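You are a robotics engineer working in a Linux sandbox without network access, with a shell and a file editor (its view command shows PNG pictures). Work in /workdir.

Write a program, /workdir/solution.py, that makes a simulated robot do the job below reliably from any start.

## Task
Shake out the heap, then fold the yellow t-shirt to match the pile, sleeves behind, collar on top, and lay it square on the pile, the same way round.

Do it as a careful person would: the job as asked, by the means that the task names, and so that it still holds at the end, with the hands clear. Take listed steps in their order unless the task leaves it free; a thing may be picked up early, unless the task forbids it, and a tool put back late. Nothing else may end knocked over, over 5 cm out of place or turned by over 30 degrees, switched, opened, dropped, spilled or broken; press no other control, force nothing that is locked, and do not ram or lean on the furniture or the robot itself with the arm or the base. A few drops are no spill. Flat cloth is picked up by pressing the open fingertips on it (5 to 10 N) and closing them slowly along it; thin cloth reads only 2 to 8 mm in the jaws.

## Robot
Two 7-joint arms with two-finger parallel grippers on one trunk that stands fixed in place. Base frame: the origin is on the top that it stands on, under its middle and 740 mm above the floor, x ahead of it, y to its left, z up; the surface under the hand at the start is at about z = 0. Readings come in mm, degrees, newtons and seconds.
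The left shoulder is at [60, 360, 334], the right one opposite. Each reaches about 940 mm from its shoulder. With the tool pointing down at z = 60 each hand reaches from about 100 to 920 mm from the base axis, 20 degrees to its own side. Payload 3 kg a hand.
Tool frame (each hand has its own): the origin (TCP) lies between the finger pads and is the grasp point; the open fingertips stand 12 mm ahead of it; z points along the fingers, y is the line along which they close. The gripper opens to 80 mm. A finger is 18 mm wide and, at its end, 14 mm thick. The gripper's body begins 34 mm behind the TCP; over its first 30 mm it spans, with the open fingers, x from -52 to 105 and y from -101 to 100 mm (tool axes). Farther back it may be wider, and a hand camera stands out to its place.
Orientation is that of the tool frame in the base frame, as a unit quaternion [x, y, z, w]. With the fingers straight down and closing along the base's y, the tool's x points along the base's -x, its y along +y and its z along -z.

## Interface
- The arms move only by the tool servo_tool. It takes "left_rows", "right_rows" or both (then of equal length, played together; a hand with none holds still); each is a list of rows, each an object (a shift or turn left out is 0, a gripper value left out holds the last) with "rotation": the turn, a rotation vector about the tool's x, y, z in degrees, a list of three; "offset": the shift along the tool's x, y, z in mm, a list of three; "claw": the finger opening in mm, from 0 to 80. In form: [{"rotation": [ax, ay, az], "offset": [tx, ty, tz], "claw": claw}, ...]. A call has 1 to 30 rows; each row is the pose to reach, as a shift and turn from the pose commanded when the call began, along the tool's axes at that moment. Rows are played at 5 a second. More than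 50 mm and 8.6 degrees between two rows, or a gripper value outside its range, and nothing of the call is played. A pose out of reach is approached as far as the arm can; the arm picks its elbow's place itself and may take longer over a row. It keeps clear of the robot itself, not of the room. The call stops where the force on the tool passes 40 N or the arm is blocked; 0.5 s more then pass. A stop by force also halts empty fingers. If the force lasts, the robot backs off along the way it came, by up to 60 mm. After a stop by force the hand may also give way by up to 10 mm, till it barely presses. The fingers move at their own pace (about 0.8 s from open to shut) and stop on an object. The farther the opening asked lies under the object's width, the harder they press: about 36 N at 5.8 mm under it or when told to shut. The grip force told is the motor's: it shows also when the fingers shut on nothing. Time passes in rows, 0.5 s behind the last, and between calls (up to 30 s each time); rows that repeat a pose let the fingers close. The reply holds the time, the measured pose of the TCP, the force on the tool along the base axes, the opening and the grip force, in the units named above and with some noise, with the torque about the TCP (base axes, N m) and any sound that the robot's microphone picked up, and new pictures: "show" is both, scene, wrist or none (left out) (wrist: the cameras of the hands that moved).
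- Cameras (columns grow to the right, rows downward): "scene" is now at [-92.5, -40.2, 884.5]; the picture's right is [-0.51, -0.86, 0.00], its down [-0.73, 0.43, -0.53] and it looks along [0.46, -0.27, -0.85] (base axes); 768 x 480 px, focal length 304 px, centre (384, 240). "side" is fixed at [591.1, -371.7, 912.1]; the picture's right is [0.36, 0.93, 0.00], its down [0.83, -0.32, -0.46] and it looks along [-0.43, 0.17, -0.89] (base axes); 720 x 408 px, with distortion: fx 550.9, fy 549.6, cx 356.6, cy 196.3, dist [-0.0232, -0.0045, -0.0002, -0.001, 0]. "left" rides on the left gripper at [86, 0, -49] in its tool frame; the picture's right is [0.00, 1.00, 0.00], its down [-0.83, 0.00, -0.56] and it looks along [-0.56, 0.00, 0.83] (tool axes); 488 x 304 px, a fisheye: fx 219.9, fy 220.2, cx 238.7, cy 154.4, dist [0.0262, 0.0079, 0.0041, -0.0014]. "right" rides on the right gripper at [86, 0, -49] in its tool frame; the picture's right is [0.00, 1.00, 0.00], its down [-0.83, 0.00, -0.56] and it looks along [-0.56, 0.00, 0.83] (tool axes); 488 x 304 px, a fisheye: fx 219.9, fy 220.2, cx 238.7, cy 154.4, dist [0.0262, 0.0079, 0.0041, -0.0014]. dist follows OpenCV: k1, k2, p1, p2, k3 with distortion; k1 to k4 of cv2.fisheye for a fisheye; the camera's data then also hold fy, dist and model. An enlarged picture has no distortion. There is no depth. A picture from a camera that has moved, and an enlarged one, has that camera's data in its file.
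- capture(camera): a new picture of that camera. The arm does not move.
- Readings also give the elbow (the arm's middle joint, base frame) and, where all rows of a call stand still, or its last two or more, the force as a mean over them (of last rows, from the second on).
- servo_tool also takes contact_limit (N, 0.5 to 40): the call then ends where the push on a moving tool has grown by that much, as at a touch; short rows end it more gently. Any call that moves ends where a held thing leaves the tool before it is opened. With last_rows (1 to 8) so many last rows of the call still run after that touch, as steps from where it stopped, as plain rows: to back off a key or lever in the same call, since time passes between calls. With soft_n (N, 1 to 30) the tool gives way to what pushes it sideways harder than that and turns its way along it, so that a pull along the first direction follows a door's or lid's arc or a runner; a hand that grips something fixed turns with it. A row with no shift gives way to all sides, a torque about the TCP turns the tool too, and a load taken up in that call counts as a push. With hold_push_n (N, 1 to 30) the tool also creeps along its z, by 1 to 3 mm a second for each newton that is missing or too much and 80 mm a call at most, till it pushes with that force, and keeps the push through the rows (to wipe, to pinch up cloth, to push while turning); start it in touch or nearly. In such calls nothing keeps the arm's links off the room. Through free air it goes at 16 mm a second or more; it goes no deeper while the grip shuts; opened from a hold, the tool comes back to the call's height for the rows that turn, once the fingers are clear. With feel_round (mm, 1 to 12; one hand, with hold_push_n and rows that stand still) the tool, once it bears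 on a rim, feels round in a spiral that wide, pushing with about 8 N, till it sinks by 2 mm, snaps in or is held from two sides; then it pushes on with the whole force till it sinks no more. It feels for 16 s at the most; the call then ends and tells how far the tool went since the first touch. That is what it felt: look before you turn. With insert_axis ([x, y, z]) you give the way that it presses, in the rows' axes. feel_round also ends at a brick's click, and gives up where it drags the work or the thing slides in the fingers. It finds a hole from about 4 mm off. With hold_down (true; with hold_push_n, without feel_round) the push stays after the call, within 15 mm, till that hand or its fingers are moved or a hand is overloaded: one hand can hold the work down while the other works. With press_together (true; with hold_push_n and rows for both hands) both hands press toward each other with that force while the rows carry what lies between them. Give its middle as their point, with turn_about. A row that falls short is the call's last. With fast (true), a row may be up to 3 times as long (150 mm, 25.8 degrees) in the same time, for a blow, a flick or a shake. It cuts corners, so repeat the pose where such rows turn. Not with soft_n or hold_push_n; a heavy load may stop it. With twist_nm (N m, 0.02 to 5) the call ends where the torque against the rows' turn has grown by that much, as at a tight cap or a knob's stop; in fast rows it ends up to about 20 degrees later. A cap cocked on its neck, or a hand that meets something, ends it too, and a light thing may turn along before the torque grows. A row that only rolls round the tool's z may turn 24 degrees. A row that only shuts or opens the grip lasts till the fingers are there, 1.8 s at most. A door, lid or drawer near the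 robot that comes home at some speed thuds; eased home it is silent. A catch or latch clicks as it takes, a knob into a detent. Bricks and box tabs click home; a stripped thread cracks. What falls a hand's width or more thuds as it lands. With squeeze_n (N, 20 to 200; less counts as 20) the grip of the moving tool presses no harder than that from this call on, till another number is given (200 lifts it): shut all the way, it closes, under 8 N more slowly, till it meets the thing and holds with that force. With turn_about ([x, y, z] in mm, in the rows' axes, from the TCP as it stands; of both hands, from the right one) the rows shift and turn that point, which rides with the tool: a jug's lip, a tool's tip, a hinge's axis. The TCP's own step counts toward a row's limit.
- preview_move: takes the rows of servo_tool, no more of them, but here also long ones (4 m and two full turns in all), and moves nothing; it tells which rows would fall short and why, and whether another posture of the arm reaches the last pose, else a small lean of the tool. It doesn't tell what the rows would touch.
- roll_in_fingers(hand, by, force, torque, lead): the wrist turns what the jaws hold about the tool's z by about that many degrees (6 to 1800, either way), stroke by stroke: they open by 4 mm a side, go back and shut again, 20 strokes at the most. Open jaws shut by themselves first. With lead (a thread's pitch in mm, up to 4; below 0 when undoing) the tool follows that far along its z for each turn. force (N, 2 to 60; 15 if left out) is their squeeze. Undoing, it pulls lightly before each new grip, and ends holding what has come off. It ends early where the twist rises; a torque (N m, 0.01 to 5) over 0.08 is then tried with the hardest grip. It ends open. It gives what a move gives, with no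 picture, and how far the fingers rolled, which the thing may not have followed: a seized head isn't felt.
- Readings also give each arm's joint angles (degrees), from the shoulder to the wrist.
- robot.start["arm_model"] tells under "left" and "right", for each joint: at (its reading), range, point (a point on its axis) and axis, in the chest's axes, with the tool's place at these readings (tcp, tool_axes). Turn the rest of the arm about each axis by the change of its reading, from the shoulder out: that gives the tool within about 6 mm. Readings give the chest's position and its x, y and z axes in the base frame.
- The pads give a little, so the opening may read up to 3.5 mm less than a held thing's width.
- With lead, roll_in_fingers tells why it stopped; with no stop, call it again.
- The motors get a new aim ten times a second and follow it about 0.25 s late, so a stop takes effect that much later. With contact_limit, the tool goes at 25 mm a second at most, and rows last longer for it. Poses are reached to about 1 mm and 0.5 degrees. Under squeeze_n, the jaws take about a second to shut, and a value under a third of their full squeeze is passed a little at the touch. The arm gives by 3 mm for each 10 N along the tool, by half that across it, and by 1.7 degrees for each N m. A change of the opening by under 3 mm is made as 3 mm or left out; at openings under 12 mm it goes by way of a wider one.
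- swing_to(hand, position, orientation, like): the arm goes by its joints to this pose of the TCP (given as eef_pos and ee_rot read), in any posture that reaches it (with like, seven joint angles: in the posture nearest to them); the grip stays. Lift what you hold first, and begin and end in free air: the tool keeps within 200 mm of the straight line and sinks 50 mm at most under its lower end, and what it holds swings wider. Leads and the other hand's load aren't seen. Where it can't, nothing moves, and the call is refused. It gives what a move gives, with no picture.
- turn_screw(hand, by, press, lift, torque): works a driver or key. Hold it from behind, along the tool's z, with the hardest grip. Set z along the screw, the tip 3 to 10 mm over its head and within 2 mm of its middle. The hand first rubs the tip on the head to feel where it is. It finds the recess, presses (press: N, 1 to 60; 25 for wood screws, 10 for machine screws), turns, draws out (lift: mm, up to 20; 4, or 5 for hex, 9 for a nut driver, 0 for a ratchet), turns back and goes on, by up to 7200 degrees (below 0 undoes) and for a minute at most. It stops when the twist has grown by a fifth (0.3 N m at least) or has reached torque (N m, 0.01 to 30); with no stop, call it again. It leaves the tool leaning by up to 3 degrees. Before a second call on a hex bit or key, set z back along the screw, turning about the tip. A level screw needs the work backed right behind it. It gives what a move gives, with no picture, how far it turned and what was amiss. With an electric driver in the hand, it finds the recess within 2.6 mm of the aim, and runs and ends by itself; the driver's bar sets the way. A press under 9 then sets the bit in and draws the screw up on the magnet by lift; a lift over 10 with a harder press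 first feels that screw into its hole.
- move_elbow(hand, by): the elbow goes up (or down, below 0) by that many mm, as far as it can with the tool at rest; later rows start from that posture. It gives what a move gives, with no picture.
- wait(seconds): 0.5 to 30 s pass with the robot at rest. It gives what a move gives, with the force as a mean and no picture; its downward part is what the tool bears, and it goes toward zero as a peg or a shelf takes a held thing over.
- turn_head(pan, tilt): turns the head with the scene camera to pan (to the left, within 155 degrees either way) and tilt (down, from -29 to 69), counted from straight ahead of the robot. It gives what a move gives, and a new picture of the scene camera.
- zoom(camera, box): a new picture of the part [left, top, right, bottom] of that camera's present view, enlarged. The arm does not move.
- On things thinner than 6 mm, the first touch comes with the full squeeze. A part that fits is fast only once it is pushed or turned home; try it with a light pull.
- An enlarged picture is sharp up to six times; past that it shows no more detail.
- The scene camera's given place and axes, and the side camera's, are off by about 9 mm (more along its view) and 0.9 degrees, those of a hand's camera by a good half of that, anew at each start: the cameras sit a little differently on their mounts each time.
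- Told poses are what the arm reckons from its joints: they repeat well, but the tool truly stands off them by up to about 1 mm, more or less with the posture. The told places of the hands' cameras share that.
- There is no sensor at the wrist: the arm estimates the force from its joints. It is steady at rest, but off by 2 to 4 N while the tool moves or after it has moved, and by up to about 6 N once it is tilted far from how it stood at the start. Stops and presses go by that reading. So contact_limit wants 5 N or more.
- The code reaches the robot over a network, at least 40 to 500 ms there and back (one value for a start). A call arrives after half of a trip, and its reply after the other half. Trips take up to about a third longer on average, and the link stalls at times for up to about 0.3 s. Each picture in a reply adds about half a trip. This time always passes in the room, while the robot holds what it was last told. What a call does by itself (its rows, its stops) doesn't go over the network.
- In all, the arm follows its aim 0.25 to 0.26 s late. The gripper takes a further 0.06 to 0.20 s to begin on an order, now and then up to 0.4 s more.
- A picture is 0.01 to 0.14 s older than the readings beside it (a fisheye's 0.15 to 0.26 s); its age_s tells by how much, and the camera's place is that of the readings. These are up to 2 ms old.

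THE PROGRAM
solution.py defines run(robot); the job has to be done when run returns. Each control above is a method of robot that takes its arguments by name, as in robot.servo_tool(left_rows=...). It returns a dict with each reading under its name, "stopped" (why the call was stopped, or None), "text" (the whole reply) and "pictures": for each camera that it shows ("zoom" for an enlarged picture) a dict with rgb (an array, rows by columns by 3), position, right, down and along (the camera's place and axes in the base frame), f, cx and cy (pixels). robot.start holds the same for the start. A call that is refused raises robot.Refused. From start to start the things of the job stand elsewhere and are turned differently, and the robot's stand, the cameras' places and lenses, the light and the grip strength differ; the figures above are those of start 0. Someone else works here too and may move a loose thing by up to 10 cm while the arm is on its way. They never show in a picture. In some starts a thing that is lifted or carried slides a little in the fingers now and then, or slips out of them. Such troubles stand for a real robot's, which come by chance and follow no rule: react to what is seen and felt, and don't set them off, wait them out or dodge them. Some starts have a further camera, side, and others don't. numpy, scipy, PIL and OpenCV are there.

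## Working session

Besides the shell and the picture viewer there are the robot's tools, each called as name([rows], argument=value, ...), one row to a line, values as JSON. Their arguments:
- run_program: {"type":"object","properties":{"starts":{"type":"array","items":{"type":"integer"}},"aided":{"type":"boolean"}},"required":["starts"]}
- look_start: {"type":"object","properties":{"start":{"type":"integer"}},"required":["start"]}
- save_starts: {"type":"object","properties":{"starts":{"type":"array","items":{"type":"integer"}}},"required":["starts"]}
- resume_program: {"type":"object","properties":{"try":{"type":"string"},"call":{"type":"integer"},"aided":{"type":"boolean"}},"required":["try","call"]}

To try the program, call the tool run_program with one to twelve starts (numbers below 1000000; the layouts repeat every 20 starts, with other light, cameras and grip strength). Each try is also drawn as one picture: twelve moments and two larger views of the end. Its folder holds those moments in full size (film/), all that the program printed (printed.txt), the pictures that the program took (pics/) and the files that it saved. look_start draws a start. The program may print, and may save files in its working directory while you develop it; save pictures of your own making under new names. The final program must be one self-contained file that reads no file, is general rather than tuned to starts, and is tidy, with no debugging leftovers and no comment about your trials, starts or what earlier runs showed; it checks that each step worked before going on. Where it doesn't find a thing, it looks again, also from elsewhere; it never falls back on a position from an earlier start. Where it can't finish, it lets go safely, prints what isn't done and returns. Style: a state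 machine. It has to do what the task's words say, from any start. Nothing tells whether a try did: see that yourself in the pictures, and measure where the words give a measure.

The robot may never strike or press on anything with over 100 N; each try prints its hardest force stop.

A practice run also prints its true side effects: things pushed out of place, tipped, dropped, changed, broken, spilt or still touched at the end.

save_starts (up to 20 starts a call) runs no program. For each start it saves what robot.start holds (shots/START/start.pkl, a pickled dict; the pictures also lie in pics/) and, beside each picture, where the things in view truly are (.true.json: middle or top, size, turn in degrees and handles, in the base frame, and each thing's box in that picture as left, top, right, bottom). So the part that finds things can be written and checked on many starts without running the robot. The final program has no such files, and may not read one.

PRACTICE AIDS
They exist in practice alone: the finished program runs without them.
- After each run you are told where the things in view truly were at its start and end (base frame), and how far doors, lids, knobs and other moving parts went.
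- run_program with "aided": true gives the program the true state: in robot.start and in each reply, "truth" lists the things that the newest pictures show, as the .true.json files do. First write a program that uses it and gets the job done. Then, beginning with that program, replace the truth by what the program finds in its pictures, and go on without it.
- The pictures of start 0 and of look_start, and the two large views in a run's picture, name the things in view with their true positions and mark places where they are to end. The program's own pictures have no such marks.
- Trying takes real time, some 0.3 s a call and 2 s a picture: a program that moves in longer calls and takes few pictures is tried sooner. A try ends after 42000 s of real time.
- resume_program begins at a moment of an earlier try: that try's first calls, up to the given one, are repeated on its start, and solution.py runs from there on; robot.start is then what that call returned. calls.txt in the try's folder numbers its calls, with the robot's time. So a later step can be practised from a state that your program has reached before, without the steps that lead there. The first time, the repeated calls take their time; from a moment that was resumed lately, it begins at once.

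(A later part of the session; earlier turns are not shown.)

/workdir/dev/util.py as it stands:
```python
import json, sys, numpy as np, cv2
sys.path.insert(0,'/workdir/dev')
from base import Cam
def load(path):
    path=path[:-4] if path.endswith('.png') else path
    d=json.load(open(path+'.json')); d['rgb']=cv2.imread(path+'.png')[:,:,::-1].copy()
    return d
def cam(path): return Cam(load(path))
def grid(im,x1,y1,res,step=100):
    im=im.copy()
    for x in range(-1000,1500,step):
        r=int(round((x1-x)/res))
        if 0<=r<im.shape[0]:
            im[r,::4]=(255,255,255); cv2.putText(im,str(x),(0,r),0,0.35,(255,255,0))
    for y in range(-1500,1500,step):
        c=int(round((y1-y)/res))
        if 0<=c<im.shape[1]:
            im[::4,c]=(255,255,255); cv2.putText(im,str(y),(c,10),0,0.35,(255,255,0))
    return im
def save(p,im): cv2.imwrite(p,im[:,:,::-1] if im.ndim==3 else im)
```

```bash
cd /workdir; sed -n 420,924p dev/main.py
```

```text
        here = self.walk(index, 0)
        return wrap(bearing(self.walk(index, reach) - here) - bearing(here - self.walk(index, -reach)))

    def inside(self, index, length):
        """A place to pinch beside the edge, so far from this index; None where the edge is not straight."""
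        chord = self.walk(index, length + 18) - self.walk(index, length - 18)
        if np.linalg.norm(chord) < 33:
            return None
        return self.walk(index, length) + MARGIN * direction(bearing(chord) + 90)

    def neckline(self, facing):
        """The indices of the two horns between which the neckline opens towards the bearing facing."""
        bends = np.array([self.bend(index, 12) for index in range(len(self.edge))])
        horns = np.nonzero((bends > 22) & (bends == maximum_filter1d(bends, 9, mode="wrap")))[0]
        outermost, found = (self.edge @ direction(facing)).max(), []
        for first, second in itertools.permutations(horns, 2):
            chord = self.edge[second] - self.edge[first]
            between = np.roll(self.edge, -first, 0)[:(second - first) % len(self.edge) + 1]
            depth = (between - between[0]) @ direction(bearing(chord) + 90)
            if (82 < np.linalg.norm(chord) < 122 and len(between) * self.STEP < 140
                    and abs(wrap(bearing(chord) - 90 - facing)) < 45 and 3.5 < depth[len(depth) // 2] < 36
                    and depth.min() > -4.5 and (between @ direction(facing)).max() > outermost - 45):
                found.append((bends[first] + bends[second], first, second))
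        return max(found)[1:] if found else None

    def square_corner(self, facing):
        """The index of the corner that stands out most towards the bearing facing, if it is about square."""
        outermost = int((self.edge @ direction(facing)).argmax())
        index = max(range(outermost - 5, outermost + 6), key=lambda near: self.bend(near, 21))
        return index if 55 < self.bend(index, 21) < 125 else None

    def showing_print(self):
        return len(self.print_points) * self.view.CELL ** 2 > 300


class Match:
    """The place of the pattern that agrees best with an outline, and which of its edges agree."""

    def __init__(self, outline, expected_angle=None):
        points, normals, labels = [], [], []
        for side in (1, -1):
            for edge, (a, b) in enumerate(zip(PATTERN, PATTERN[1:])):
                count = round(distance(a, b) / 5)
                points += [(a + (b - a) * (i + 0.5) / count) * [side, 1] for i in range(count)]
                normals += [direction(bearing(b - a) - 90) * [side, 1]] * count
                labels += [(side, edge)] * count
        self.points, self.normals = np.array(points), np.array(normals)
        self.sides, self.edges = np.array(labels).T
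        self.weights = EDGE_WEIGHT[self.edges]
        self.outline, self.expected_angle = outline, expected_angle
        self.tree = cKDTree(np.column_stack([outline.edge, outline.normals * 16]))
        guesses = sorted((self.vote(angle) for angle in range(0, 360, 4)), key=lambda guess: -guess[0])
        self.score, self.angle, self.origin, self.agrees = max(
            (self.refine(angle, origin) for _, angle, origin in guesses[:40]), key=lambda fit: fit[0])

    def vote(self, angle, cell=6, cells=200):
        turn, edge = turn_matrix(angle), self.outline.edge[::2]
        i, k = np.nonzero(self.outline.normals[::2] @ turn @ self.normals.T > 0.95)
        corner = edge.mean(0) - cell * cells / 2
        index = np.clip((edge[i] - self.points[k] @ turn.T - corner) // cell, 0, cells - 1).astype(int)
        votes = np.bincount(index @ [cells, 1], self.weights[k], cells ** 2).reshape(cells, cells)
        votes = cv2.GaussianBlur(votes, (0, 0), 1.2)
        best = np.unravel_index(votes.argmax(), votes.shape)
        return votes[best], angle, corner + (np.array(best) + 0.5) * cell

    def refine(self, angle, origin):
        for tolerance in (14, 12, 10, 9, 8, 8, 8):
            turn = turn_matrix(angle)
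            points, normals = self.points @ turn.T + origin, self.normals @ turn.T
            gaps, nearest = self.tree.query(np.column_stack([points, normals * 16]))
            weights = self.weights * np.exp(-(gaps / tolerance) ** 2)
            middle = points.mean(0)
            levers = ((points - middle) * normals[:, ::-1]) @ [1, -1] * math.radians(1)
            slopes = np.column_stack([normals, levers])
            misses = ((self.outline.edge[nearest] - points) * normals).sum(1)
            step = np.linalg.solve(slopes.T * weights @ slopes + np.diag([0.5, 0.5, 1.5]), slopes.T * weights @ misses)
            angle, origin = angle + step[2], turn_matrix(step[2]) @ (origin - middle) + middle + step[:2]
        agrees = np.exp(-(gaps / 12) ** 4)
        hem_clear = all(agrees[(self.edges == edge) & (self.sides == side)].mean() > least
                        for edge, least in ((HEM, 0.7), (FLANK, 0.3)) for side in (1, -1))
        as_expected = self.expected_angle is not None and abs(wrap(angle - self.expected_angle)) < 22
        return 5 * agrees @ self.weights + 250 * hem_clear + 200 * as_expected, angle, origin, agrees

    def place(self, point, side=1):
        return turn_matrix(self.angle) @ np.multiply(point, [side, 1]) + self.origin

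    def local(self, place, side=1):
        return (place - self.origin) @ turn_matrix(self.angle) * [side, 1]

    def share(self, edge, side=1):
        """The part of this edge of the pattern that lies on the outline."""
        return self.agrees[(self.edges == edge) & (self.sides == side)].mean()

    def inside_edge(self, across, along):
        """A place to pinch where the outline crosses this line of the pattern near its hem or shoulder."""
        edge = self.local(self.outline.edge)
        crossing = edge[(np.abs(edge[:, 0] - across) < 2.5) & (np.abs(edge[:, 1] - along) < 25), 1]
        if not len(crossing):
            return None
        return self.place([across, crossing.mean() + math.copysign(MARGIN, LENGTH / 2 - along)])

    def trusted(self):
        return self.score > 700


class Oblong:
    """The smallest rectangle round a folded garment; heading points from its collar to its other end."""

    def __init__(self, outline):
        _, sides, angle = cv2.minAreaRect(outline.edge.astype(np.float32))
        self.heading = angle if sides[0] > sides[1] else angle + 90
        along = outline.points @ direction(self.heading)
        if (along < along.min() + 14).sum() > (along > along.max() - 14).sum():   # the collar end is notched
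            self.heading += 180
        self.heading = wrap(self.heading)
        turn = turn_matrix(self.heading)
        self.local = outline.points @ turn
        low, high = self.local.min(0), self.local.max(0)
        self.length, self.width = high - low + outline.view.CELL
        self.middle = turn @ (low + high) / 2
        self.local -= (low + high) / 2
        self.fill = outline.area / (self.length * self.width)

    def place(self, along, across=0):
        return self.middle + turn_matrix(self.heading) @ [along, across]

    def flanks(self, from_collar):
        """Where the two long edges lie, so far from the collar end."""
        across = self.local[np.abs(self.local[:, 0] + self.length / 2 - from_collar) < 8, 1]
        return np.array([across.min(), across.max()]) if len(across) else np.zeros(2)


# ----------------------------------------------------------------------------------------- job

class Job:
    """The state machine: each state does one step and returns the next state."""

    def __init__(self, robot):
        self.arms = Arms(robot)
        self.error = np.zeros(6)    # of the hand camera's mount
        self.pile = None
        self.pile_height = 0.0
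        self.pile_edge = 0.0        # the least y of the pile
        self.border = 0.0           # the y at which the free part of the table ends
        self.outline = None         # of the shirt, as last seen
        self.hold = None            # the name of the hold that the next move takes
        self.grips = None           # its places: left and right, or right alone
        self.history = []           # the holds of the moves made so far
        self.misses = 0             # tries in a row that did not get through
        self.undone = "the shirt is not shaken out"
        self.looks = 0  # DEV
        self.variant = int(abs(robot.start.get("left_eef_pos", [0])[0]) * 10)  # DEV

    def run(self):
        state = self.survey
        while state is not None:
            say(state.__name__.upper())  # DEV
            try:
                state = state()
            except Trouble as trouble:
                print(f"{state.__name__}: {trouble}")
                say("TROUBLE", trouble)  # DEV
                self.misses += 1
                state = self.recover if self.misses < 8 else self.give_up
        if self.undone:
            print("Not done:", self.undone)

    # ---- looking

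    def view(self, lens, yaw, height):
        self.arms.park_left()
        view = TopView(Camera(self.arms.photograph(lens, yaw), self.error), height)
        self.keep(view)  # DEV
        return view

    def keep(self, view):  # DEV
        self.looks += 1  # DEV
        cv2.imwrite(f"top_{self.looks:02d}.png", view.rgb[:, :, ::-1])  # DEV
        truth = self.arms.readings.get("truth", [])  # DEV
        json.dump({"origin": view.origin.tolist(), "truth": truth, "time": self.arms.readings["time_s"]}, open(f"top_{self.looks:02d}.json", "w"))  # DEV
        say("look", self.looks, [([ri(c) for c in t["own_corners"]], ri(t["neck"]), t["lies_open"], t["top_z"]) for t in truth if "own_corners" in t])  # DEV

    def find_pile(self):
        """Measures the pile from two places; its top is at the height at which both views agree."""
        self.arms.park_left()
        for lens in ((410, 40, 560), (410, 200, 520), (410, -150, 620), OVER_WORK):
            outline = TopView(Camera(self.arms.photograph(lens, -90), self.error), self.pile_height).top_of_pile()
            if outline is not None:
                break
        else:
            raise Trouble("the pile is not to be seen")
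        x, y = outline.points.mean(0)
        cameras = [Camera(self.arms.photograph((x + shift, y - 40, 480), -90), self.error) for shift in (-60, 60)]
        for _ in range(2):
            outlines = [TopView(camera, self.pile_height).top_of_pile() for camera in cameras]
            if None in outlines:
                raise Trouble("the pile is not to be seen")
            offset = outlines[0].points[:, 0].mean() - outlines[1].points[:, 0].mean()
            apart = cameras[1].position[0] - cameras[0].position[0]
            self.pile_height += (cameras[0].position[2] - self.pile_height) * offset / (offset + apart)
        self.pile = Oblong(TopView(cameras[1], self.pile_height).top_of_pile())
        self.pile_edge = outlines[0].points[:, 1].min()
        self.border = float(np.clip(self.pile_edge, -130, -70))
        say("pile", self.pile.middle.round(1), "%.1f %.0f x %.0f h %.1f" % (self.pile.heading + 90, self.pile.length, self.pile.width, self.pile_height), self.border, [t for t in self.arms.readings.get("truth", []) if "teal" in t["name"]])  # DEV

    def survey(self):
        """Calibrates the hand camera and finds the pile."""
        self.arms.park_left()
        views = [(OVER_WORK, 0, 0), ((446, -370, 600), 90, 0), ((446, -370, 600), -90, 0),
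                 ((560, -400, 450), 0, 21), ((330, -250, 480), 0, -18)]
        self.error = mount_error([self.arms.photograph(*view) for view in views])
        say("mount", self.error.round(2).tolist())  # DEV
        self.find_pile()
        say("variant", self.variant % 2, self.variant // 2 % 2)  # DEV
        return self.inspect

    def inspect(self):
        """Looks at the shirt and chooses the next move."""
        if len(self.history) >= MAX_MOVES:
            return self.give_up
        self.outline = self.view(OVER_WORK, 0, 5).shirt()
        if self.outline is None:
            raise Trouble("the shirt is not to be seen")
        for self.hold, self.grips, state in self.options():
            patience = PATIENCE.get(self.hold, 1)
            if self.history[-patience:] != [self.hold] * patience:
                say("   ->", self.hold, [ri(g) for g in self.grips])  # DEV
                if time.time() - self.arms.t0 > 60 * (LIMIT + 12 * (state == self.fold_sides) + 30 * (state == self.lay_on_pile)): return None  # DEV
                return state
        raise Trouble("the shirt lies out of reach")

    def options(self):
        """The moves that the shirt allows as it lies, best first: (hold, places to pinch, state)."""
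        outline, last = self.outline, self.history[-1] if self.history else None
        corners = outline.corners(inset=24 + 7 * min(self.misses, 3))
        if last == "fold line":
            yield from self.strip_options()
        if last == "side":
            yield from self.landmark_options()
        match = Match(outline, 3 if last == "side" else None)
        say("   match %d angle %d" % (match.score, wrap(match.angle)), ri(match.origin), [[round(float(match.share(e, s)), 1) for e in range(7)] for s in (1, -1)], "print", len(outline.print_points) * 2.25, "area", outline.area)  # DEV
        json.dump([match.score, match.angle, match.origin.tolist()], open(f"fit_{self.looks:02d}.json", "w"))  # DEV
        if match.trusted():
            yield from ((hold, grips, state) for hold, grips, state in self.pattern_options(match, corners)
                        if all(grip is not None for grip in grips) and can_hold(*grips))
        ends = [(a, b) for a in corners for b in corners if can_hold(a[1], b[1])]
        if last == "point" and ends:
            a, b = max(ends, key=lambda end: distance(end[0][0], end[1][0]) - 500 * (end[0][2] + end[1][2]))
            yield "ends", (a[1], b[1]), self.spread
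        middle = outline.points.mean(0)
        tips = sorted(corners, key=lambda corner: 500 * corner[2] - distance(corner[0], middle))
        places = [place for _, place, _ in tips if can_pinch("right", place)]
        if places:
            yield "point", (places[self.misses // 2 % len(places)],), self.drag_out

    def pattern_options(self, match, corners):
        def hem_corner(side):
            near = [place for tip, place, _ in corners if distance(match.local(tip, side), HEM_CORNER) < 80]
            return near[0] if near else None

        def sleeve_tip(side):
            across, along = np.reshape([match.local(tip, side) for tip, _, _ in corners], (-1, 2)).T
            outward = np.where((along > 160) & (along < LENGTH), across, 0)
            return corners[outward.argmax()][1] if outward.max(initial=0) > HEM_CORNER[0] + 25 else None

        def shoulder(across):
            return match.inside_edge(across, np.interp(across, PATTERN[6:3:-1, 0], PATTERN[6:3:-1, 1]))

        for across in range(135, 60, -10):
            yield "side", (shoulder(across), hem_corner(1)), self.turn_over
        yield "side", (sleeve_tip(1), hem_corner(1)), self.turn_over
        for side in (1, -1):
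            yield "diagonal", (sleeve_tip(side), hem_corner(-side)), self.spread
        for side in (1, -1):
            yield "sleeves", (sleeve_tip(side), sleeve_tip(-side)), self.spread

    def landmark_options(self):
        """The shirt lies open, collar to the left: holds are measured from its neckline and far hem corner."""
        outline = self.outline
        horns, corner = outline.neckline(90), outline.square_corner(-45)
        say("   landmarks", horns, corner, "print", len(outline.print_points) * 2.25, "area", outline.area)  # DEV
        if horns is None or corner is None:
            return
        hold, across, state = (("fold line", self.fold_line(), self.fold_sides) if outline.showing_print()
                               else ("side", 120, self.turn_over))
        grips = outline.inside(horns[0], (44 - across) / 0.89), outline.inside(corner, across - 150)
        if all(grip is not None for grip in grips) and can_hold(*grips) and 336 - 0.6 * (across - 88) < distance(*grips) < 385:
            yield hold, grips, state

    def fold_line(self):
        """How far from the middle of the shirt it is pinched for the first fold."""
        if self.variant % 2: return self.pile.width / 2  # DEV
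        return self.pile.width / 2 - 3

    def strip_options(self):
        """Both sides are folded in: a neat strip is taken across its middle."""
        strip = Oblong(self.outline)
        levels = np.array([70, 120, 170, 220, 270, 320, strip.length - 40])
        flanks = np.array([strip.flanks(level) for level in levels])
        slope, shift = np.polyfit(levels, flanks.mean(1), 1)
        flanks -= (shift + slope * levels)[:, None]
        horns = self.outline.neckline(strip.heading + 180)
        collar = None if horns is None else (self.outline.edge[list(horns)].mean(0) - strip.middle) @ direction(strip.heading + 90) - shift
        say("   strip %.0f x %.0f heading %.0f fill %.2f slope %.3f collar %s" % (strip.length, strip.width, strip.heading, strip.fill, slope, collar), ri(strip.middle), flanks.round().tolist())  # DEV
        if strip.length > LENGTH - 30 and strip.width < self.pile.width + 30 and np.ptp(flanks[3]) > 140:
            level = self.pile.length + 4
            middle = strip.place(level - strip.length / 2, strip.flanks(level).mean())
            half = direction(strip.heading + 90 + math.degrees(slope)) * (np.ptp(strip.flanks(level)) / 2 - 17)
            if can_pinch("left", middle + half) and can_pinch("right", middle - half):
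                yield "middle", (middle + half, middle - half), self.lay_on_pile

    # ---- moving the cloth

    def opening(self):
        """Wider after each pinch that has failed."""
        return PINCH_OPENING + 5 * min(self.misses, 2)

    def take(self, lift_to, height, heading):
        """Pinches the two grips and lifts them over the place lift_to."""
        left, right = self.grips
        begin = wrap(bearing(left - right), 90)
        yaws = np.array([begin - 180, min(begin, bearing(right - BASE["right"]) + 195)])
        leans = [np.zeros(2), np.zeros(2)]
        if left[1] > self.border - 110:     # keeps the gripper's body off the pile
            yaws[0], leans[0] = -90, direction(-90) * 12
        if distance(right, BASE["right"]) < 295:
            yaws[1], leans[1] = bearing(right - BASE["right"]), easing_lean("right", right, 60)
        left, right = places = [self.outline.foothold(place, yaw, self.opening()) for place, yaw in zip(self.grips, yaws)]
        span, begin = distance(left, right), wrap(bearing(left - right), 90)
        say("   foothold", ri(left - self.grips[0]), ri(right - self.grips[1]), "yaws", ri(yaws))  # DEV
        self.arms.pinch({hand: pose(hand, place, 0, yaw, lean)
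                         for hand, place, yaw, lean in zip(HANDS, places, yaws, leans)}, self.opening())
        waypoints = [self.arms.shifted(HANDS, [0, 0, 25])]
        for part, level in ((0.1, 110), (0.35, 0.5 * height), (0.7, 0.8 * height), (1, height)):
            middle = (left + right) / 2 * (1 - part) + np.multiply(lift_to, part)
            half = direction(begin + (heading - begin) * part) * span / 2
            turned = yaws * (1 - part) + np.array([heading - 180, heading]) * part
            waypoints.append({"left": pose("left", middle + half, level, turned[0]),
                              "right": pose("right", middle - half, level, turned[1])})
        self.arms.move(*waypoints)
        self.arms.check_hold()

    def moved(self):
        self.history.append(self.hold)
        self.misses = 0
        return self.inspect

    def drag_down(self, span, start_x, height, end):
        """Lays the hanging cloth out by drawing it over the table towards the robot."""
        begin = np.array([start_x, end[1]])
        slope = [pair(begin + (end - begin) * part, height + (24 - height) * min(1, 1.06 * part), span, 95 + 5 * part)
                 for part in np.linspace(0, 1, 15)]
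        self.arms.move(slope[0], slope[0], *slope)
        self.arms.check_hold()
        self.arms.release(HANDS)

    def drag_out(self):
        """Lifts the shirt by one point, shakes it out and lays it down lengthwise."""
        place, = self.grips
        yaw = bearing(place - BASE["right"])
        place = self.outline.foothold(place, yaw, self.opening())
        self.arms.pinch({"right": pose("right", place, 0, yaw, easing_lean("right", place, 60))}, self.opening())
        self.arms.move(self.arms.shifted(["right"], [0, 0, 30]),
                       {"right": pose("right", (410, 0.8 * place[1] - 110), 220, 0)},
                       {"right": pose("right", (420, -560), 560, 0)})
        self.arms.shake()
        self.trail_right()
        return self.moved()

    def trail_right(self):
        self.arms.move({"right": pose("right", (420, -625), 530, 0)},
                       {"right": pose("right", (420, self.border - 85), 40, 0)})
        self.arms.release(["right"])

    def spread(self):
        """Lifts the shirt by two corners, pulls them taut, shakes it and lays it out."""
        middle = np.array([450.0, self.border - 275])
        self.take(middle, 440, 90)
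        span = self.arms.pull_taut(middle, 440, 90, longest=515, slack=12)
        self.arms.shake()
        if span > 400:
            self.drag_down(span, 625, 350, np.array([255, self.border - 35 - span / 2]))
        else:
            self.drag_down(span, 625, 400, np.array([260, middle[1] - 40]))
        return self.moved()

    def turn_over(self):
        """Lifts the shirt by its far side and lays it flat, other face up."""
        middle = np.array([420.0, self.border - 305])
        self.take(middle, 435, 90)
        span = self.arms.pull_taut(middle, 435, 90, longest=420, slack=6)
        self.arms.shake()
        self.drag_down(span, 640, 410, np.array([235, middle[1]]))
        self.undone = "the shirt is not folded"
        return self.moved()

    def fold_sides(self):
        """Folds both sides behind the shirt, which lies front up.

        Lifted along one fold line, that side hangs behind it. The other side is laid on the
        table, and the body is then laid back over it.
        """
        heading, width = 113, 2 * self.fold_line() - 1
        outward = direction(heading - 90)
        end = np.array([422, min(-300, self.pile_edge - 235)]) + outward * (width / 2 - 6)
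        to_flank, to_tip = width / 2 + HEM_CORNER[0], width / 2 + SLEEVE_TIP[0]
        flank = to_flank - 2 * width - 4     # where the free flank has to lie, from the end
        begin = end + outward * (flank + 1.1 * (to_tip + 15 - to_flank))
        clear = begin + [-25, -45]
        self.take(clear, to_tip + 60, 103)
        span = self.arms.pull_taut(clear, to_tip + 60, 103, longest=395, slack=5)
        self.arms.shake()
        turn = flank - (to_flank - width) - 8
        path = [(turn * (1 - part), 22 + (width - 22) * (1 - part) + 30 * math.sin(math.pi * part))
                for part in np.linspace(0, 1, 9)]
        top = pair(begin, to_tip + 15, span, heading)
        waypoints = [pair(end + outward * shift, height, span, heading) for shift, height in path[:1] + path]
        for poses in waypoints:     # keeps the gripper's body off the pile
            position, rotation = poses["left"]
            lean = np.interp(position[2], [40, 120], [10, 0]) * direction(heading + 180)
            poses["left"] = position, pointing_down(0, lean) * pointing_down(0).inv() * rotation
        self.arms.move(pair(begin, to_tip + 45, span, heading), top, top, top, *waypoints, stride=30)
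        self.arms.check_hold()
        self.arms.release(HANDS, 30)
        self.undone = "the shirt is not folded in half and laid on the pile"
        return self.moved()

    def lay_on_pile(self):
        """Lifts the strip across its middle, so that it hangs doubled, and draws it onto the pile, collar on top."""
        self.find_pile()
        left, right = self.grips
        span, begin, middle = distance(left, right), bearing(left - right), (left + right) / 2
        pile, top, heading = self.pile, self.pile_height + 11, self.pile.heading + 90
        self.arms.pinch({hand: (position * [1, 1, 0], rotation) for hand, (position, rotation)
                         in close_pair(middle, 20, span, begin).items()}, self.opening() + 4)
        clear = pile.length + 28        # the height at which the ends hang clear of the table
        self.arms.move(*(close_pair(middle, height, span, begin) for height in (40, 80, 130, 190, clear)), stride=25)
        self.arms.check_hold()
        near, far = -pile.length / 2 - 45, pile.length / 2 - 15
        if self.variant // 2 % 2: near += 35  # DEV
        over = pile.place(near)
        carry = [close_pair(middle + (over - middle) * part, clear + (top + 5) * min(1, 2 * part), span,
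                            begin + (heading - begin) * min(1, 1.3 * part)) for part in (0.2, 0.4, 0.6, 0.8, 1, 1, 1)]
        self.arms.move(*carry, stride=30)
        self.arms.check_hold()
        self.arms.snap("over")  # DEV
        arc = [close_pair(pile.place(near + (far - near) * math.sin(angle)),
                          top + 24 + (clear - top - 12) * math.cos(angle), span, heading)
               for angle in np.linspace(0, math.pi / 2, 11)]
        self.arms.move(*arc, stride=35)
        self.arms.check_hold()
        self.arms.snap("down")  # DEV
        self.arms.release(HANDS, 36)
        self.misses = 0
        return self.check_pile

    def check_pile(self):
        """Measures the folded shirt against the pile."""
        x, y = self.pile.middle
        outline = self.view((x, y - 40, 480), -90, self.pile_height + 29).shirt()
        if outline is None:
            raise Trouble("the shirt is not on the pile")
        folded = Oblong(outline)
        say("final %.0f x %.0f fill %.2f turn %.1f" % (folded.length, folded.width, folded.fill, wrap(folded.heading - self.pile.heading)), "off", ((folded.middle - self.pile.middle) @ turn_matrix(self.pile.heading)).round(1))  # DEV
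        self.arms.photograph((x + 20, y - 260, 300), -90, 10)  # DEV
        self.undone = None
        return None

    # ---- trouble

    def recover(self):
        """Puts down what the hands still hold, on the free part of the table, and looks again."""
        arms = self.arms
        holding = arms.holding()
        keeper = "right" if "right" in holding else "left" if holding else None
        if keeper and arms.pose(keeper)[0][2] < 80:
            keeper = None
        free = [hand for hand in HANDS if hand != keeper]
        low = [hand for hand in free if arms.pose(hand)[0][2] < HOVER - 20]
        arms.shut -= set(free)
        arms.move(arms.shifted(free, 0), arms.shifted(free, 0), claw=45, may_stop=True)
        if low:
            arms.release(low)
        if keeper == "right":
            arms.park_left()
            self.trail_right()
            self.history.append("point")
        elif keeper == "left":
            arms.swing("right", pose("right", (400, -640), 400, 0))
            arms.move({"left": pose("left", (400, -220), 450, -90)}, {"left": pose("left", (380, -320), 60, -90)})
            arms.release(["left"])
        return self.inspect if self.pile else self.survey

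    def give_up(self):
        """Lets go where the hands are."""
        try:
            self.arms.release(HANDS)
        except Trouble as trouble:
            print("letting go:", trouble)
        return None


def run(robot):
    global LOG; LOG = open("log.txt", "w")  # DEV
    Job(robot).run()
```

```bash
cd /workdir; cat dev/dry.py; cat dev/build.py; cat dev/t_move.py; cat dev/e13.py; cat dev/mkexp.py
```

```text
# ---- dry run: previews the true rows, plays them kept above the heap
_play = Arms.play
def play(self, steps, claws=None, may_stop=False, **options):
    if "hold_push_n" in options: return
    rows = {}
    for hand in steps[0]:
        origin, frame = self.pose(hand)
        rows[hand + "_rows"] = [{"offset": frame.inv().apply(s[hand][0] - origin).tolist(), "rotation": (frame.inv() * s[hand][1]).as_rotvec(degrees=True).tolist()} for s in steps[:30]]
    text = self.robot.preview_move(**rows)["text"]
    if "every row is in reach" not in text: say("   PREVIEW", text[:400])
    low = any(s[h][0][2] < 125 and s[h][0][1] < -100 for s in steps for h in s)
    if low:
        steps = [{h: (np.maximum(s[h][0], [-1e3, -1e3, 125]), s[h][1]) for h in s} for s in steps]
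    if "contact_limit" in options: steps = steps[:1]
    try:
        _play(self, steps, claws, may_stop, **options)
    except Trouble as t:
        say("   STOP", t)
Arms.play = play
_move = Arms.move
def move(self, *w, **k):
    try: _move(self, *w, **k)
    except Trouble as t: pass
Arms.move = move
Arms.check_hold = lambda self: None
Arms.snap = lambda self, tag: None
Arms.shake = lambda self: None
def run(robot):
    global LOG; LOG = open("log.txt", "w")
    job = Job(robot); job.survey(); A = np.array
    def go(name, *g):
        say(name.upper(), g); job.grips = [A(x, float) for x in g]
        try:
            job.arms.park_left(); job.arms.swing("right", (A([417., -370, 560]), pointing_down(0, (34, 0)))); getattr(job, name)()
        except Trouble as t: say("TROUBLE", t)
    import types
    job.outline = types.SimpleNamespace(foothold=lambda p, y, o: p); job.variant = 0; job.find_pile = lambda: None
    go("fold_sides", (400, -160), (470, -510))
    c = A([422, min(-300, job.pile_edge - 235)])
    go("lay_on_pile", c + 66 * direction(23), c - 66 * direction(23))
    go("turn_over", (480, -300), (290, -580))
    c = c + [-20, -5]
    go("lay_on_pile", c + 62 * direction(18), c - 62 * direction(18))
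import sys
s=open('/workdir/dev/main.py').read()
if sys.argv[1:]==['final']:
    s=''.join(l for l in s.splitlines(True) if not l.rstrip().endswith('# DEV'))
    import re
    s=re.sub(r'\n{3,}(    def )',r'\n\n\1',s); s=re.sub(r'\n{4,}',r'\n\n\n',s)
open('/workdir/solution.py','w').write(s)
import sys,glob,json,time,numpy as np,cv2,io,os,types
sys.path.insert(0,'/workdir/dev')
import main as M
from fake import Fake
os.makedirs('/tmp/w',exist_ok=True); os.chdir('/tmp/w')
M.LOG=open('log.txt','w')
P=sorted(glob.glob('/workdir/runs/007_start2/pics/*zoom.png'))
f=Fake(P[:5]+[P[6],P[5],P[6]],2); job=M.Job(f)
print('survey'); job.survey(); print(job.pile.middle,job.pile.heading,job.pile_height,job.border,f.s['time_s'])
job.pile_height=39; job.find_pile=lambda:None; job.variant=0
A=np.array
def go(name,*g):
    t=f.s['time_s']; print(name,g); job.view(M.OVER_WORK,0,5); job.outline=types.SimpleNamespace(foothold=lambda p,y,o:p); job.grips=[A(x,float) for x in g]; getattr(job,name)(); print('   sim %.0f s'%(f.s['time_s']-t))
go('drag_out',(400,-300)); go('drag_out',(290,-400)); go('drag_out',(560,-620)); go('drag_out',(240,-140))
go('spread',(430,-170),(420,-590)); go('spread',(230,-130),(560,-520)); go('spread',(540,-200),(290,-590)); go('spread',(230,-130),(290,-590))
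go('turn_over',(520,-200),(520,-570)); go('fold_sides',(400,-160),(470,-510))
for c,h in (((366,38),-30),((444,169),24),((366,169),24),((444,38),-30),((366,38),24),((366,169),-30)):
    job.pile.middle=A(c,float); job.pile.heading=h; print(c,h)
    go("lay_on_pile",(484,-274),(362,-326))
def watch(arms, tag):
    p = arms.call("capture", camera="right")["pictures"]["right"]
    cv2.imwrite(f"snap_{arms.readings['time_s']:05.1f}_{tag}.jpg", p["rgb"][::-1, 391:87:-1, ::-1])


def close_pair(middle, height, span, heading):
    along = direction(heading)
    left, right = middle + along * span / 2, middle - along * span / 2
    apart = np.interp(heading, [15, 60], [9, 6]), np.interp(heading, [15, 60], [5, 6])
    common = easing_lean("left", left + along * WRIST * math.sin(math.radians(apart[0])), height) * np.interp(height, [30, 120], [0, 1])
    return {"left": pose("left", left, height, heading - 180, common + along * apart[0]),
            "right": pose("right", right, height, heading, common - along * apart[1])}


def pinch(self, grips, opening=38, push=9):
    hover = raised(grips, HOVER)
    room = max(0, SWING_ROOM - distance(grips["left"][0], grips["right"][0])) if "left" in grips else 0
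    self.swing("right", (hover["right"][0] + [0.2 * room, -room, 0], hover["right"][1]))
    if "left" in grips:
        self.swing("left", hover["left"])
    self.move(hover, *(raised(grips, height) for height in (60, 35, 22)), claw=opening)
    self.shut = set(grips)
    self.play([self.shifted(grips, 0)] * 4, [opening] * 3 + [0], hold_push_n=push)
    self.check_hold()
Arms.pinch = pinch


def run(robot):
    job = restored(robot)
    arms, pile = job.arms, job.pile
    strip = Oblong(job.view(OVER_WORK, 0, 5).shirt())
    place = strip.place(100 - strip.length / 2, strip.flanks(130).mean())
    yaw = strip.heading + 90
    arms.pinch({"right": pose("right", place, 0, yaw)}, 32)
    arms.move({"right": pose("right", place, 26, yaw)}, {"right": pose("right", place + 50 * direction(112), 28, yaw + 3)},
              {"right": pose("right", place + 110 * direction(122), 24, yaw + 14)}, stride=25)
    arms.release(["right"], 34)
    strip = Oblong(job.view(OVER_WORK, 0, 5).shirt())
    flanks = strip.flanks(222)
    middle, span, begin = strip.place(222 - strip.length / 2, flanks.mean()), np.ptp(flanks) - 34, strip.heading + 90
    say("strip", strip.length, strip.width, strip.heading, middle, span)
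    grips = close_pair(middle, 20, span, begin)
    arms.pinch({hand: (position * [1, 1, 0], rotation) for hand, (position, rotation) in grips.items()})
    arms.move(*(close_pair(middle, height, span, begin) for height in (40, 80, 130, 190, 250)), stride=25)
    watch(arms, "hang")
    top, heading = job.pile_height + 11, pile.heading + 90
    a, b = -pile.length / 2 - 10, pile.length / 2 - 18
    over = pile.place(a)
    arms.move(*(close_pair(middle + (over - middle) * part, 250 + 55 * min(1, 2 * part), span, begin + (heading - begin) * min(1, 1.3 * part))
                for part in (0.2, 0.4, 0.6, 0.8, 1, 1, 1)), stride=30)
    watch(arms, "over")
    path = [(a, 262)] + [(a + (b - a) * math.sin(t), top + 24 + (262 - top - 24) * math.cos(t)) for t in np.linspace(0, math.pi / 2, 11)[1:]]
    goals = [close_pair(pile.place(along), height, span, heading) for along, height in path]
    arms.move(*goals[:6], stride=35)
    watch(arms, "mid")
    arms.move(*goals[6:], stride=35)
    watch(arms, "down")
    arms.release(HANDS, 36)
    job.check_pile()
"""solution.py = main.py + saved job states (by time) + an experiment's run()."""
import sys,re,glob,json
states={}
for spec in sys.argv[2:]:
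    d,call=spec.split(":"); d="runs/"+d
    log=open(d+"/log.txt").read()
    mount=eval(re.search(r"^mount (.*)$",log,re.M)[1])
    m=re.findall(r"^pile \[\s*(\S+)\s+(\S+)\s*\] (\S+) (\d+) x (\d+) h (\S+) (\S+)",log,re.M)[-1]
    t=[float(l.split()[1]) for l in open(d+"/calls.txt") if l.split()[0]==call][0]
    states[t]=(spec,mount,[float(x) for x in m])
src=open("dev/main.py").read()+'''

STATES = %r


def restored(robot):
    global LOG; LOG = open("log.txt", "w")
    job = Job(robot)
    name, mount, (x, y, heading, length, width, height, border) = STATES[min(STATES, key=lambda t: abs(t - robot.start["time_s"]))]
    job.error, job.pile_height, job.border = np.array(mount), height, border
    job.pile = Oblong.__new__(Oblong)
    job.pile.middle, job.pile.heading, job.pile.length, job.pile.width = np.array([x, y]), heading - 90, length, width
    job.name = name
    say("mount", mount); say("pile", job.pile.middle, "%%.1f %%.0f x %%.0f h %%.1f" %% (heading, length, width, height), border)
    return job

''' % states + open(sys.argv[1]).read()
open("solution.py","w").write(src)
compile(src,"s","exec"); print(states)
```

```bash
cd /workdir; cat dev/fake.py; for s in 16 2; do echo == $s; grep -n "" runs/015_start$s/log.txt | sed -n '20,200p' | cut -c1-260 | grep -v "wait  " | tail -48; done
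```

```text
"""A kinematic stand-in for the robot, to catch crashes and row limit errors before a slow run."""
import pickle, json, sys, os, numpy as np, cv2, glob
from scipy.spatial.transform import Rotation as Rot
sys.path.insert(0,'/workdir/dev')
from util import load
from base import Kin
class Refused(Exception): pass
class Fake:
    Refused=Refused
    def __init__(s, pics=(), start=0):
        s.start=pickle.load(open(f'/workdir/shots/{start}/start.pkl','rb')); s.s=dict(s.start); s.pics=list(pics); s.n=0
        s.K={h:Kin(s.start['arm_model'][h],np.array(s.start['chest position'])) for h in ('left','right')}
        s.q={h:s.K[h].at for h in s.K}; s.trace=[]
    def out(s,**k):
        o=dict(s.s); o.update(stopped=None,text='',pictures={}); o.update(k); return o
    def put(s,h,p,r,q0):
        q=s.K[h].ik(p,r,q0)
        if q is None: print('   IK?',h,p.round(),r.apply([0,0,1]).round(2),np.round(q0))
        else:
            s.q[h]=q; e=s.K[h].fk(q)[2][3]; s.s[h+'_elbow']=e.tolist(); s.s[h+'_joint angles']=q.tolist()
            if e[0]<-110: print('   ELBOW',h,p.round(),e.round())
            m=np.minimum(q-s.K[h].rng[:,0],s.K[h].rng[:,1]-q)
            if m.min()<4: print('   LIMIT',h,p.round(),q.round())
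        s.s[h+'_eef_pos']=p.tolist(); s.s[h+'_ee_rot']=r.as_quat().tolist()
    def servo_tool(s,left_rows=None,right_rows=None,fast=False,**k):
        if left_rows and right_rows: assert len(left_rows)==len(right_rows)
        for h,rows in (('left',left_rows),('right',right_rows)):
            if not rows: continue
            assert len(rows)<=30
            p0=np.array(s.s[h+'_eef_pos']); r0=Rot.from_quat(s.s[h+'_ee_rot']); pp,rp=p0,r0
            for row in rows:
                p=p0+r0.apply(row.get('offset',[0,0,0])); r=r0*Rot.from_rotvec(row.get('rotation',[0,0,0]),degrees=True)
                f=3 if fast else 1
                assert np.linalg.norm(p-pp)<=50*f and np.degrees((r*rp.inv()).magnitude())<=8.6*f,(np.linalg.norm(p-pp),np.degrees((r*rp.inv()).magnitude()))
                pp,rp=p,r
                s.put(h,p,r,s.q[h]); s.trace.append((h,p,r))
                if 'claw' in row: s.s[h+'_grip_width']=max(row['claw'],3.0)
                if 'contact_limit' in k and row is rows[min(3,len(rows)-1)]: break
            if 'hold_push_n' in k: s.s[h+'_eef_pos'][2]=12.5
        s.s['time_s']+=0.7+0.2*len(left_rows or right_rows)
        return s.out()
    def preview_move(s,**k): return {'text':'every row is in reach'}
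    def wait(s,seconds): return s.out()
    def move_elbow(s,hand,by): return s.out()
    def swing_to(s,hand,position,orientation,like=None):
        s.put(hand,np.array(position),Rot.from_quat(orientation),np.array(like))
        d=s.q[hand]-like
        if abs(d[[0,6]]).max()>35: print('   LIKE',hand,np.round(position),np.round(like),s.q[hand].round())
        s.s['time_s']+=2.5
        return s.out()
    def capture(s,camera): return {'pictures':{camera:{'rgb':np.zeros((304,488,3),np.uint8)}}}
    def zoom(s,camera,box):
        i=min(s.n,len(s.pics)-1); s.n+=1
        return {'pictures':{'zoom':load(s.pics[i])},'text':'','stopped':None}
== 16
32:chest position: [-0.1, 0.1, 334.0]
33:chest axes: [[1.0, 0.0, 0.0], [0.0, 1.0, 0.0], [0.0, 0.0, 1.0]]
34:head pan, tilt: [-39.3, 58.8]
35:  servo_tool r158 s76 l[427,-141,386] w34.3 f[1,-1,-3] q[50,11,4] el[146,248,628] r[510,-488,386] w34.3 f[-1,0,0] q[-21,-16,5] el[56,-351,660] 
36:  servo_tool r163 s78 l[426,-131,386] w34.3 f[1,0,-1] q[50,10,4] el[142,255,632] r[511,-498,385] w34.3 f[1,0,-1] q[-21,-15,4] el[60,-354,661] 
37:  servo_tool r166 s80 l[426,-134,386] w34.3 f[1,0,-2] q[50,10,4] el[143,253,631] r[510,-495,386] w34.3 f[1,-2,-2] q[-21,-16,4] el[57,-353,661] 
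38:  servo_tool r181 s87 l[426,-96,124] w34.3 f[1,-1,-3] q[50,27,2] el[198,192,578] r[570,-438,124] w34.3 f[0,0,-2] q[-16,15,7] el[217,-395,618] 
39:   TEXT time_s: 87.0
40:left_eef_pos: [426.3, -96.1, 124.3]
41:left_ee_rot: [0.55, 0.831, 0.049, -0.068]
42:left_ft_f right joints allow a turn about the tool's z of: [280.0, -130.0]
43:chest position: [-0.1, 0.1, 334.0]
44:chest axes: [[1.0, 0.0001, 0.0], [-0.0001, 1.0, 0.0], [0.0, 0.0, 1.0]]
45:head pan, tilt: [-39.3, 58.8]
46:  servo_tool r187 s90 l[427,-97,230] w30.6 f[0,1,-2] q[49,18,3] el[171,225,609] r[570,-439,230] w30.3 f[1,0,-1] q[-17,2,8] el[154,-376,646] 
47:LAY_ON_PILE (array([ 482.75332033, -274.21174552]), array([ 361.24667967, -325.78825448]))
48:  swing_to  r195 s93 l[450,380,300] w30.6 f[1,0,-2] q[-32,-28,28] el[6,282,647] r[570,-439,230] w30.3 f[0,0,-1] q[-17,2,8] el[154,-376,646] 
49:  swing_to  r203 s97 l[450,380,300] w30.6 f[1,0,-2] q[-32,-28,28] el[6,282,647] r[417,-370,560] w30.3 f[1,0,-2] q[-1,-10,0] el[86,-360,660] 
50:  swing_to  r210 s101 l[450,380,300] w30.6 f[1,0,-2] q[-32,-28,28] el[6,282,647] r[430,-520,130] w30.3 f[3,-1,0] q[-10,-1,-13] el[132,-392,651] 
51:  swing_to  r218 s105 l[512,-271,130] w30.6 f[-1,0,-2] q[45,60,13] el[270,125,420] r[430,-520,130] w30.3 f[2,0,0] q[-10,-1,-13] el[132,-392,651] 
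52:  servo_tool r237 s108 l[483,-274,125] w38.4 f[1,-2,-2] q[46,57,13] el[262,127,441] r[362,-326,125] w38.4 f[0,0,-1] q[-8,-15,20] el[56,-332,659] 
53:   TEXT time_s: 108.1
54:left_eef_pos: [482.8, -274.1, 124.9]
55:left_ee_rot: [0.974, 0.198, -0.105, 0.019]
56:left_f -30.0]
57:right joints allow a turn about the tool's z of: [110.0, -190.0]
58:chest position: [-0.1, 0.1, 334.0]
59:chest axes: [[1.0, 0.0, 0.0], [0.0, 1.0, 0.0], [0.0, 0.0, 1.0]]
60:head pan, tilt: [-39.3, 58.8]
61:  servo_tool r268 s112 l[482,-274,251] w38.4 f[0,0,-1] q[42,57,19] el[270,132,438] r[361,-326,251] w38.4 f[1,-1,-2] q[-11,-33,19] el[-39,-314,642] 
62:  servo_tool r278 s118 l[197,172,306] w38.4 f[0,2,-2] q[27,-40,24] el[-83,395,626] r[244,49,304] w38.4 f[1,-1,-2] q[39,-20,15] el[22,-363,658] 
63:  servo_tool r286 s122 l[244,192,257] w38.4 f[1,0,-2] q[84,-40,-44] el[101,523,614] r[293,69,258] w38.4 f[2,0,-1] q[37,-4,14] el[94,-309,655] stopped in row 6 (left hand): the arm was blocked (forearm on something outside)
64:   STOP stopped in row 6 (left hand): the arm was blocked (forearm on something outside); the commanded pose is now the measured one
65:   TEXT time_s: 122.4
66:left_eef_pos: [243.8, 191.5, 256.7]
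67:left_ee_rot: [0.547, 0.8, 0.001, -0.246]
68:left_ft_f 9.3, 58.8]
69:hardest press of base, trunk or arm so far: 43 N
70:stops so far: 1
71:stopped in row 6 (left hand): the arm was blocked (forearm on something outside); the commanded pose is now the measured one
72:  servo_tool r291 s124 l[242,191,264] w35.4 f[0,0,-1] q[84,-40,-42] el[99,523,614] r[293,69,266] w35.4 f[0,-1,-1] q[36,-5,14] el[90,-313,656] stopped in row 4 (left hand): the arm was blocked (forearm on something outside)
73:   STOP stopped in row 4 (left hand): the arm was blocked (forearm on something outside); the commanded pose is now the measured one
74:TURN_OVER ((480, -300), (290, -580))
75:  swing_to  r294 s126 l[243,191,264] w35.4 f[0,0,0] q[84,-40,-42] el[99,523,614] r[293,69,266] w35.4 f[0,-1,-1] q[36,-5,14] el[90,-313,656] stopped (left hand): the arm was blocked (forearm on something outside); the com
76:TROUBLE stopped (left hand): the arm was blocked (forearm on something outside); the commanded pose is now the measured one
77:LAY_ON_PILE (array([ 460.96550401, -285.84094635]), array([ 343.03449599, -324.15905365]))
78:  swing_to  r297 s127 l[243,191,264] w35.4 f[1,1,-2] q[84,-40,-42] el[99,523,614] r[293,69,266] w35.4 f[0,-1,-1] q[36,-5,14] el[90,-313,656] stopped (left hand): the arm was blocked (forearm on something outside); the com
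79:TROUBLE stopped (left hand): the arm was blocked (forearm on something outside); the commanded pose is now the measured one
== 2
88:left_ft ight joints allow a turn about the tool's z of: [300.0, -100.0]
89:chest position: [-0.2, -0.1, 334.0]
90:chest axes: [[1.0, -0.0001, 0.0], [0.0001, 1.0, 0.0], [0.0, 0.0, 1.0]]
91:head pan, tilt: [-38.6, 59.8]
92:  servo_tool r266 s116 l[236,-230,229] w45.0 f[-1,-1,0] q[74,18,-1] el[109,191,609] r[296,-572,230] w44.5 f[-2,1,0] q[-13,-32,-31] el[-56,-377,639] 
93:LAY_ON_PILE (array([ 460.96550401, -285.84094635]), array([ 343.03449599, -324.15905365]))
94:  swing_to  r273 s120 l[450,380,300] w45.0 f[-1,0,0] q[-32,-29,28] el[6,281,646] r[296,-572,230] w44.5 f[-2,1,0] q[-13,-32,-31] el[-56,-377,639] 
95:  swing_to  r279 s124 l[450,380,300] w45.0 f[-1,0,1] q[-32,-29,28] el[6,281,646] r[417,-370,560] w44.5 f[1,-2,0] q[-3,-10,2] el[86,-359,660] 
96:  swing_to  r285 s127 l[450,380,300] w45.0 f[-1,0,1] q[-32,-29,28] el[6,281,646] r[432,-524,130] w44.5 f[0,-1,1] q[-12,0,-12] el[134,-393,650] 
97:  swing_to  r292 s131 l[508,-280,130] w45.0 f[2,0,1] q[46,64,14] el[268,117,401] r[432,-524,130] w44.5 f[0,-1,1] q[-12,0,-12] el[134,-393,650] 
98:  servo_tool r309 s135 l[461,-286,125] w37.9 f[-4,0,1] q[20,84,79] el[328,174,352] r[343,-324,126] w38.5 f[0,0,-1] q[-38,-29,62] el[12,-230,630] 
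99:   TEXT time_s: 135.3
100:left_eef_pos: [461.2, -285.7, 125.1]
101:left_ee_rot: [0.982, 0.156, -0.103, 0.017]
102:left_f  -50.0]
103:right joints allow a turn about the tool's z of: [0.0, -160.0]
104:chest position: [-0.1, -0.0, 334.0]
105:chest axes: [[1.0, 0.0, 0.0], [0.0, 1.0, 0.0], [0.0, 0.0, 1.0]]
106:head pan, tilt: [-38.6, 59.8]
107:   PREVIEW right hand would fall short: row 3, 4, 6 (row 3: joint 4 at its end (1 is at the shoulder); short by 8.0 mm and 0.0 degrees; no clear posture reaches the last pose from here; it does with the tool turned by [14.0, 4.0, -4.0] degrees about the ba
108:  servo_tool r331 s139 l[461,-286,229] w37.9 f[-1,0,-1] q[35,83,88] el[270,112,372] r[343,-324,249] w38.5 f[0,0,0] q[-42,-46,50] el[-40,-186,592] 
109:   TEXT time_s: 138.8
110:left_eef_pos: [461.2, -285.6, 228.6]
111:left_ee_rot: [0.956, 0.151, -0.251, 0.017]
112:left_f 0, 0.0]
113:right joints allow a turn about the tool's z of: [0.0, -260.0]
114:chest position: [-0.1, -0.1, 334.0]
115:chest axes: [[1.0, 0.0, 0.0], [0.0, 1.0, 0.0], [0.0, 0.0, 1.0]]
116:head pan, tilt: [-38.6, 59.8]
117:  servo_tool r340 s143 l[299,4,302] w37.9 f[2,-4,-2] q[-52,69,110] el[296,535,476] r[257,-112,302] w38.5 f[-1,0,0] q[-8,-57,51] el[-167,-264,549] stopped in row 15 (right hand): the arm was blocked (upper arm on something outs
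118:   STOP stopped in row 15 (right hand): the arm was blocked (upper arm on something outside); the commanded pose is now the measured one
119:   TEXT time_s: 142.9
120:left_eef_pos: [299.3, 4.5, 302.0]
121:left_ee_rot: [0.813, 0.559, -0.149, 0.062]
122:left_ft_f  59.8]
123:hardest press of base, trunk or arm so far: 42 N
124:stops so far: 1
125:stopped in row 15 (right hand): the arm was blocked (upper arm on something outside); the commanded pose is now the measured one
126:  servo_tool r343 s144 l[297,10,300] w37.9 f[2,-4,2] q[-53,69,111] el[293,540,475] r[256,-107,300] w38.5 f[0,-1,1] q[-8,-57,51] el[-166,-265,550] stopped in row 2 (right hand): the arm was blocked (upper arm on something outsi
127:   STOP stopped in row 2 (right hand): the arm was blocked (upper arm on something outside); the commanded pose is now the measured one
128:   TEXT time_s: 143.8
129:left_eef_pos: [296.7, 10.2, 300.5]
130:left_ee_rot: [0.811, 0.562, -0.151, 0.058]
131:left_ft_ , 59.8]
132:hardest press of base, trunk or arm so far: 42 N
133:stops so far: 2
134:stopped in row 2 (right hand): the arm was blocked (upper arm on something outside); the commanded pose is now the measured one
135:  servo_tool r347 s146 l[297,9,406] w34.9 f[0,-1,0] q[-51,67,123] el[287,529,498] r[255,-108,406] w35.5 f[-1,0,-3] q[-9,-57,41] el[-160,-270,558] 
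```

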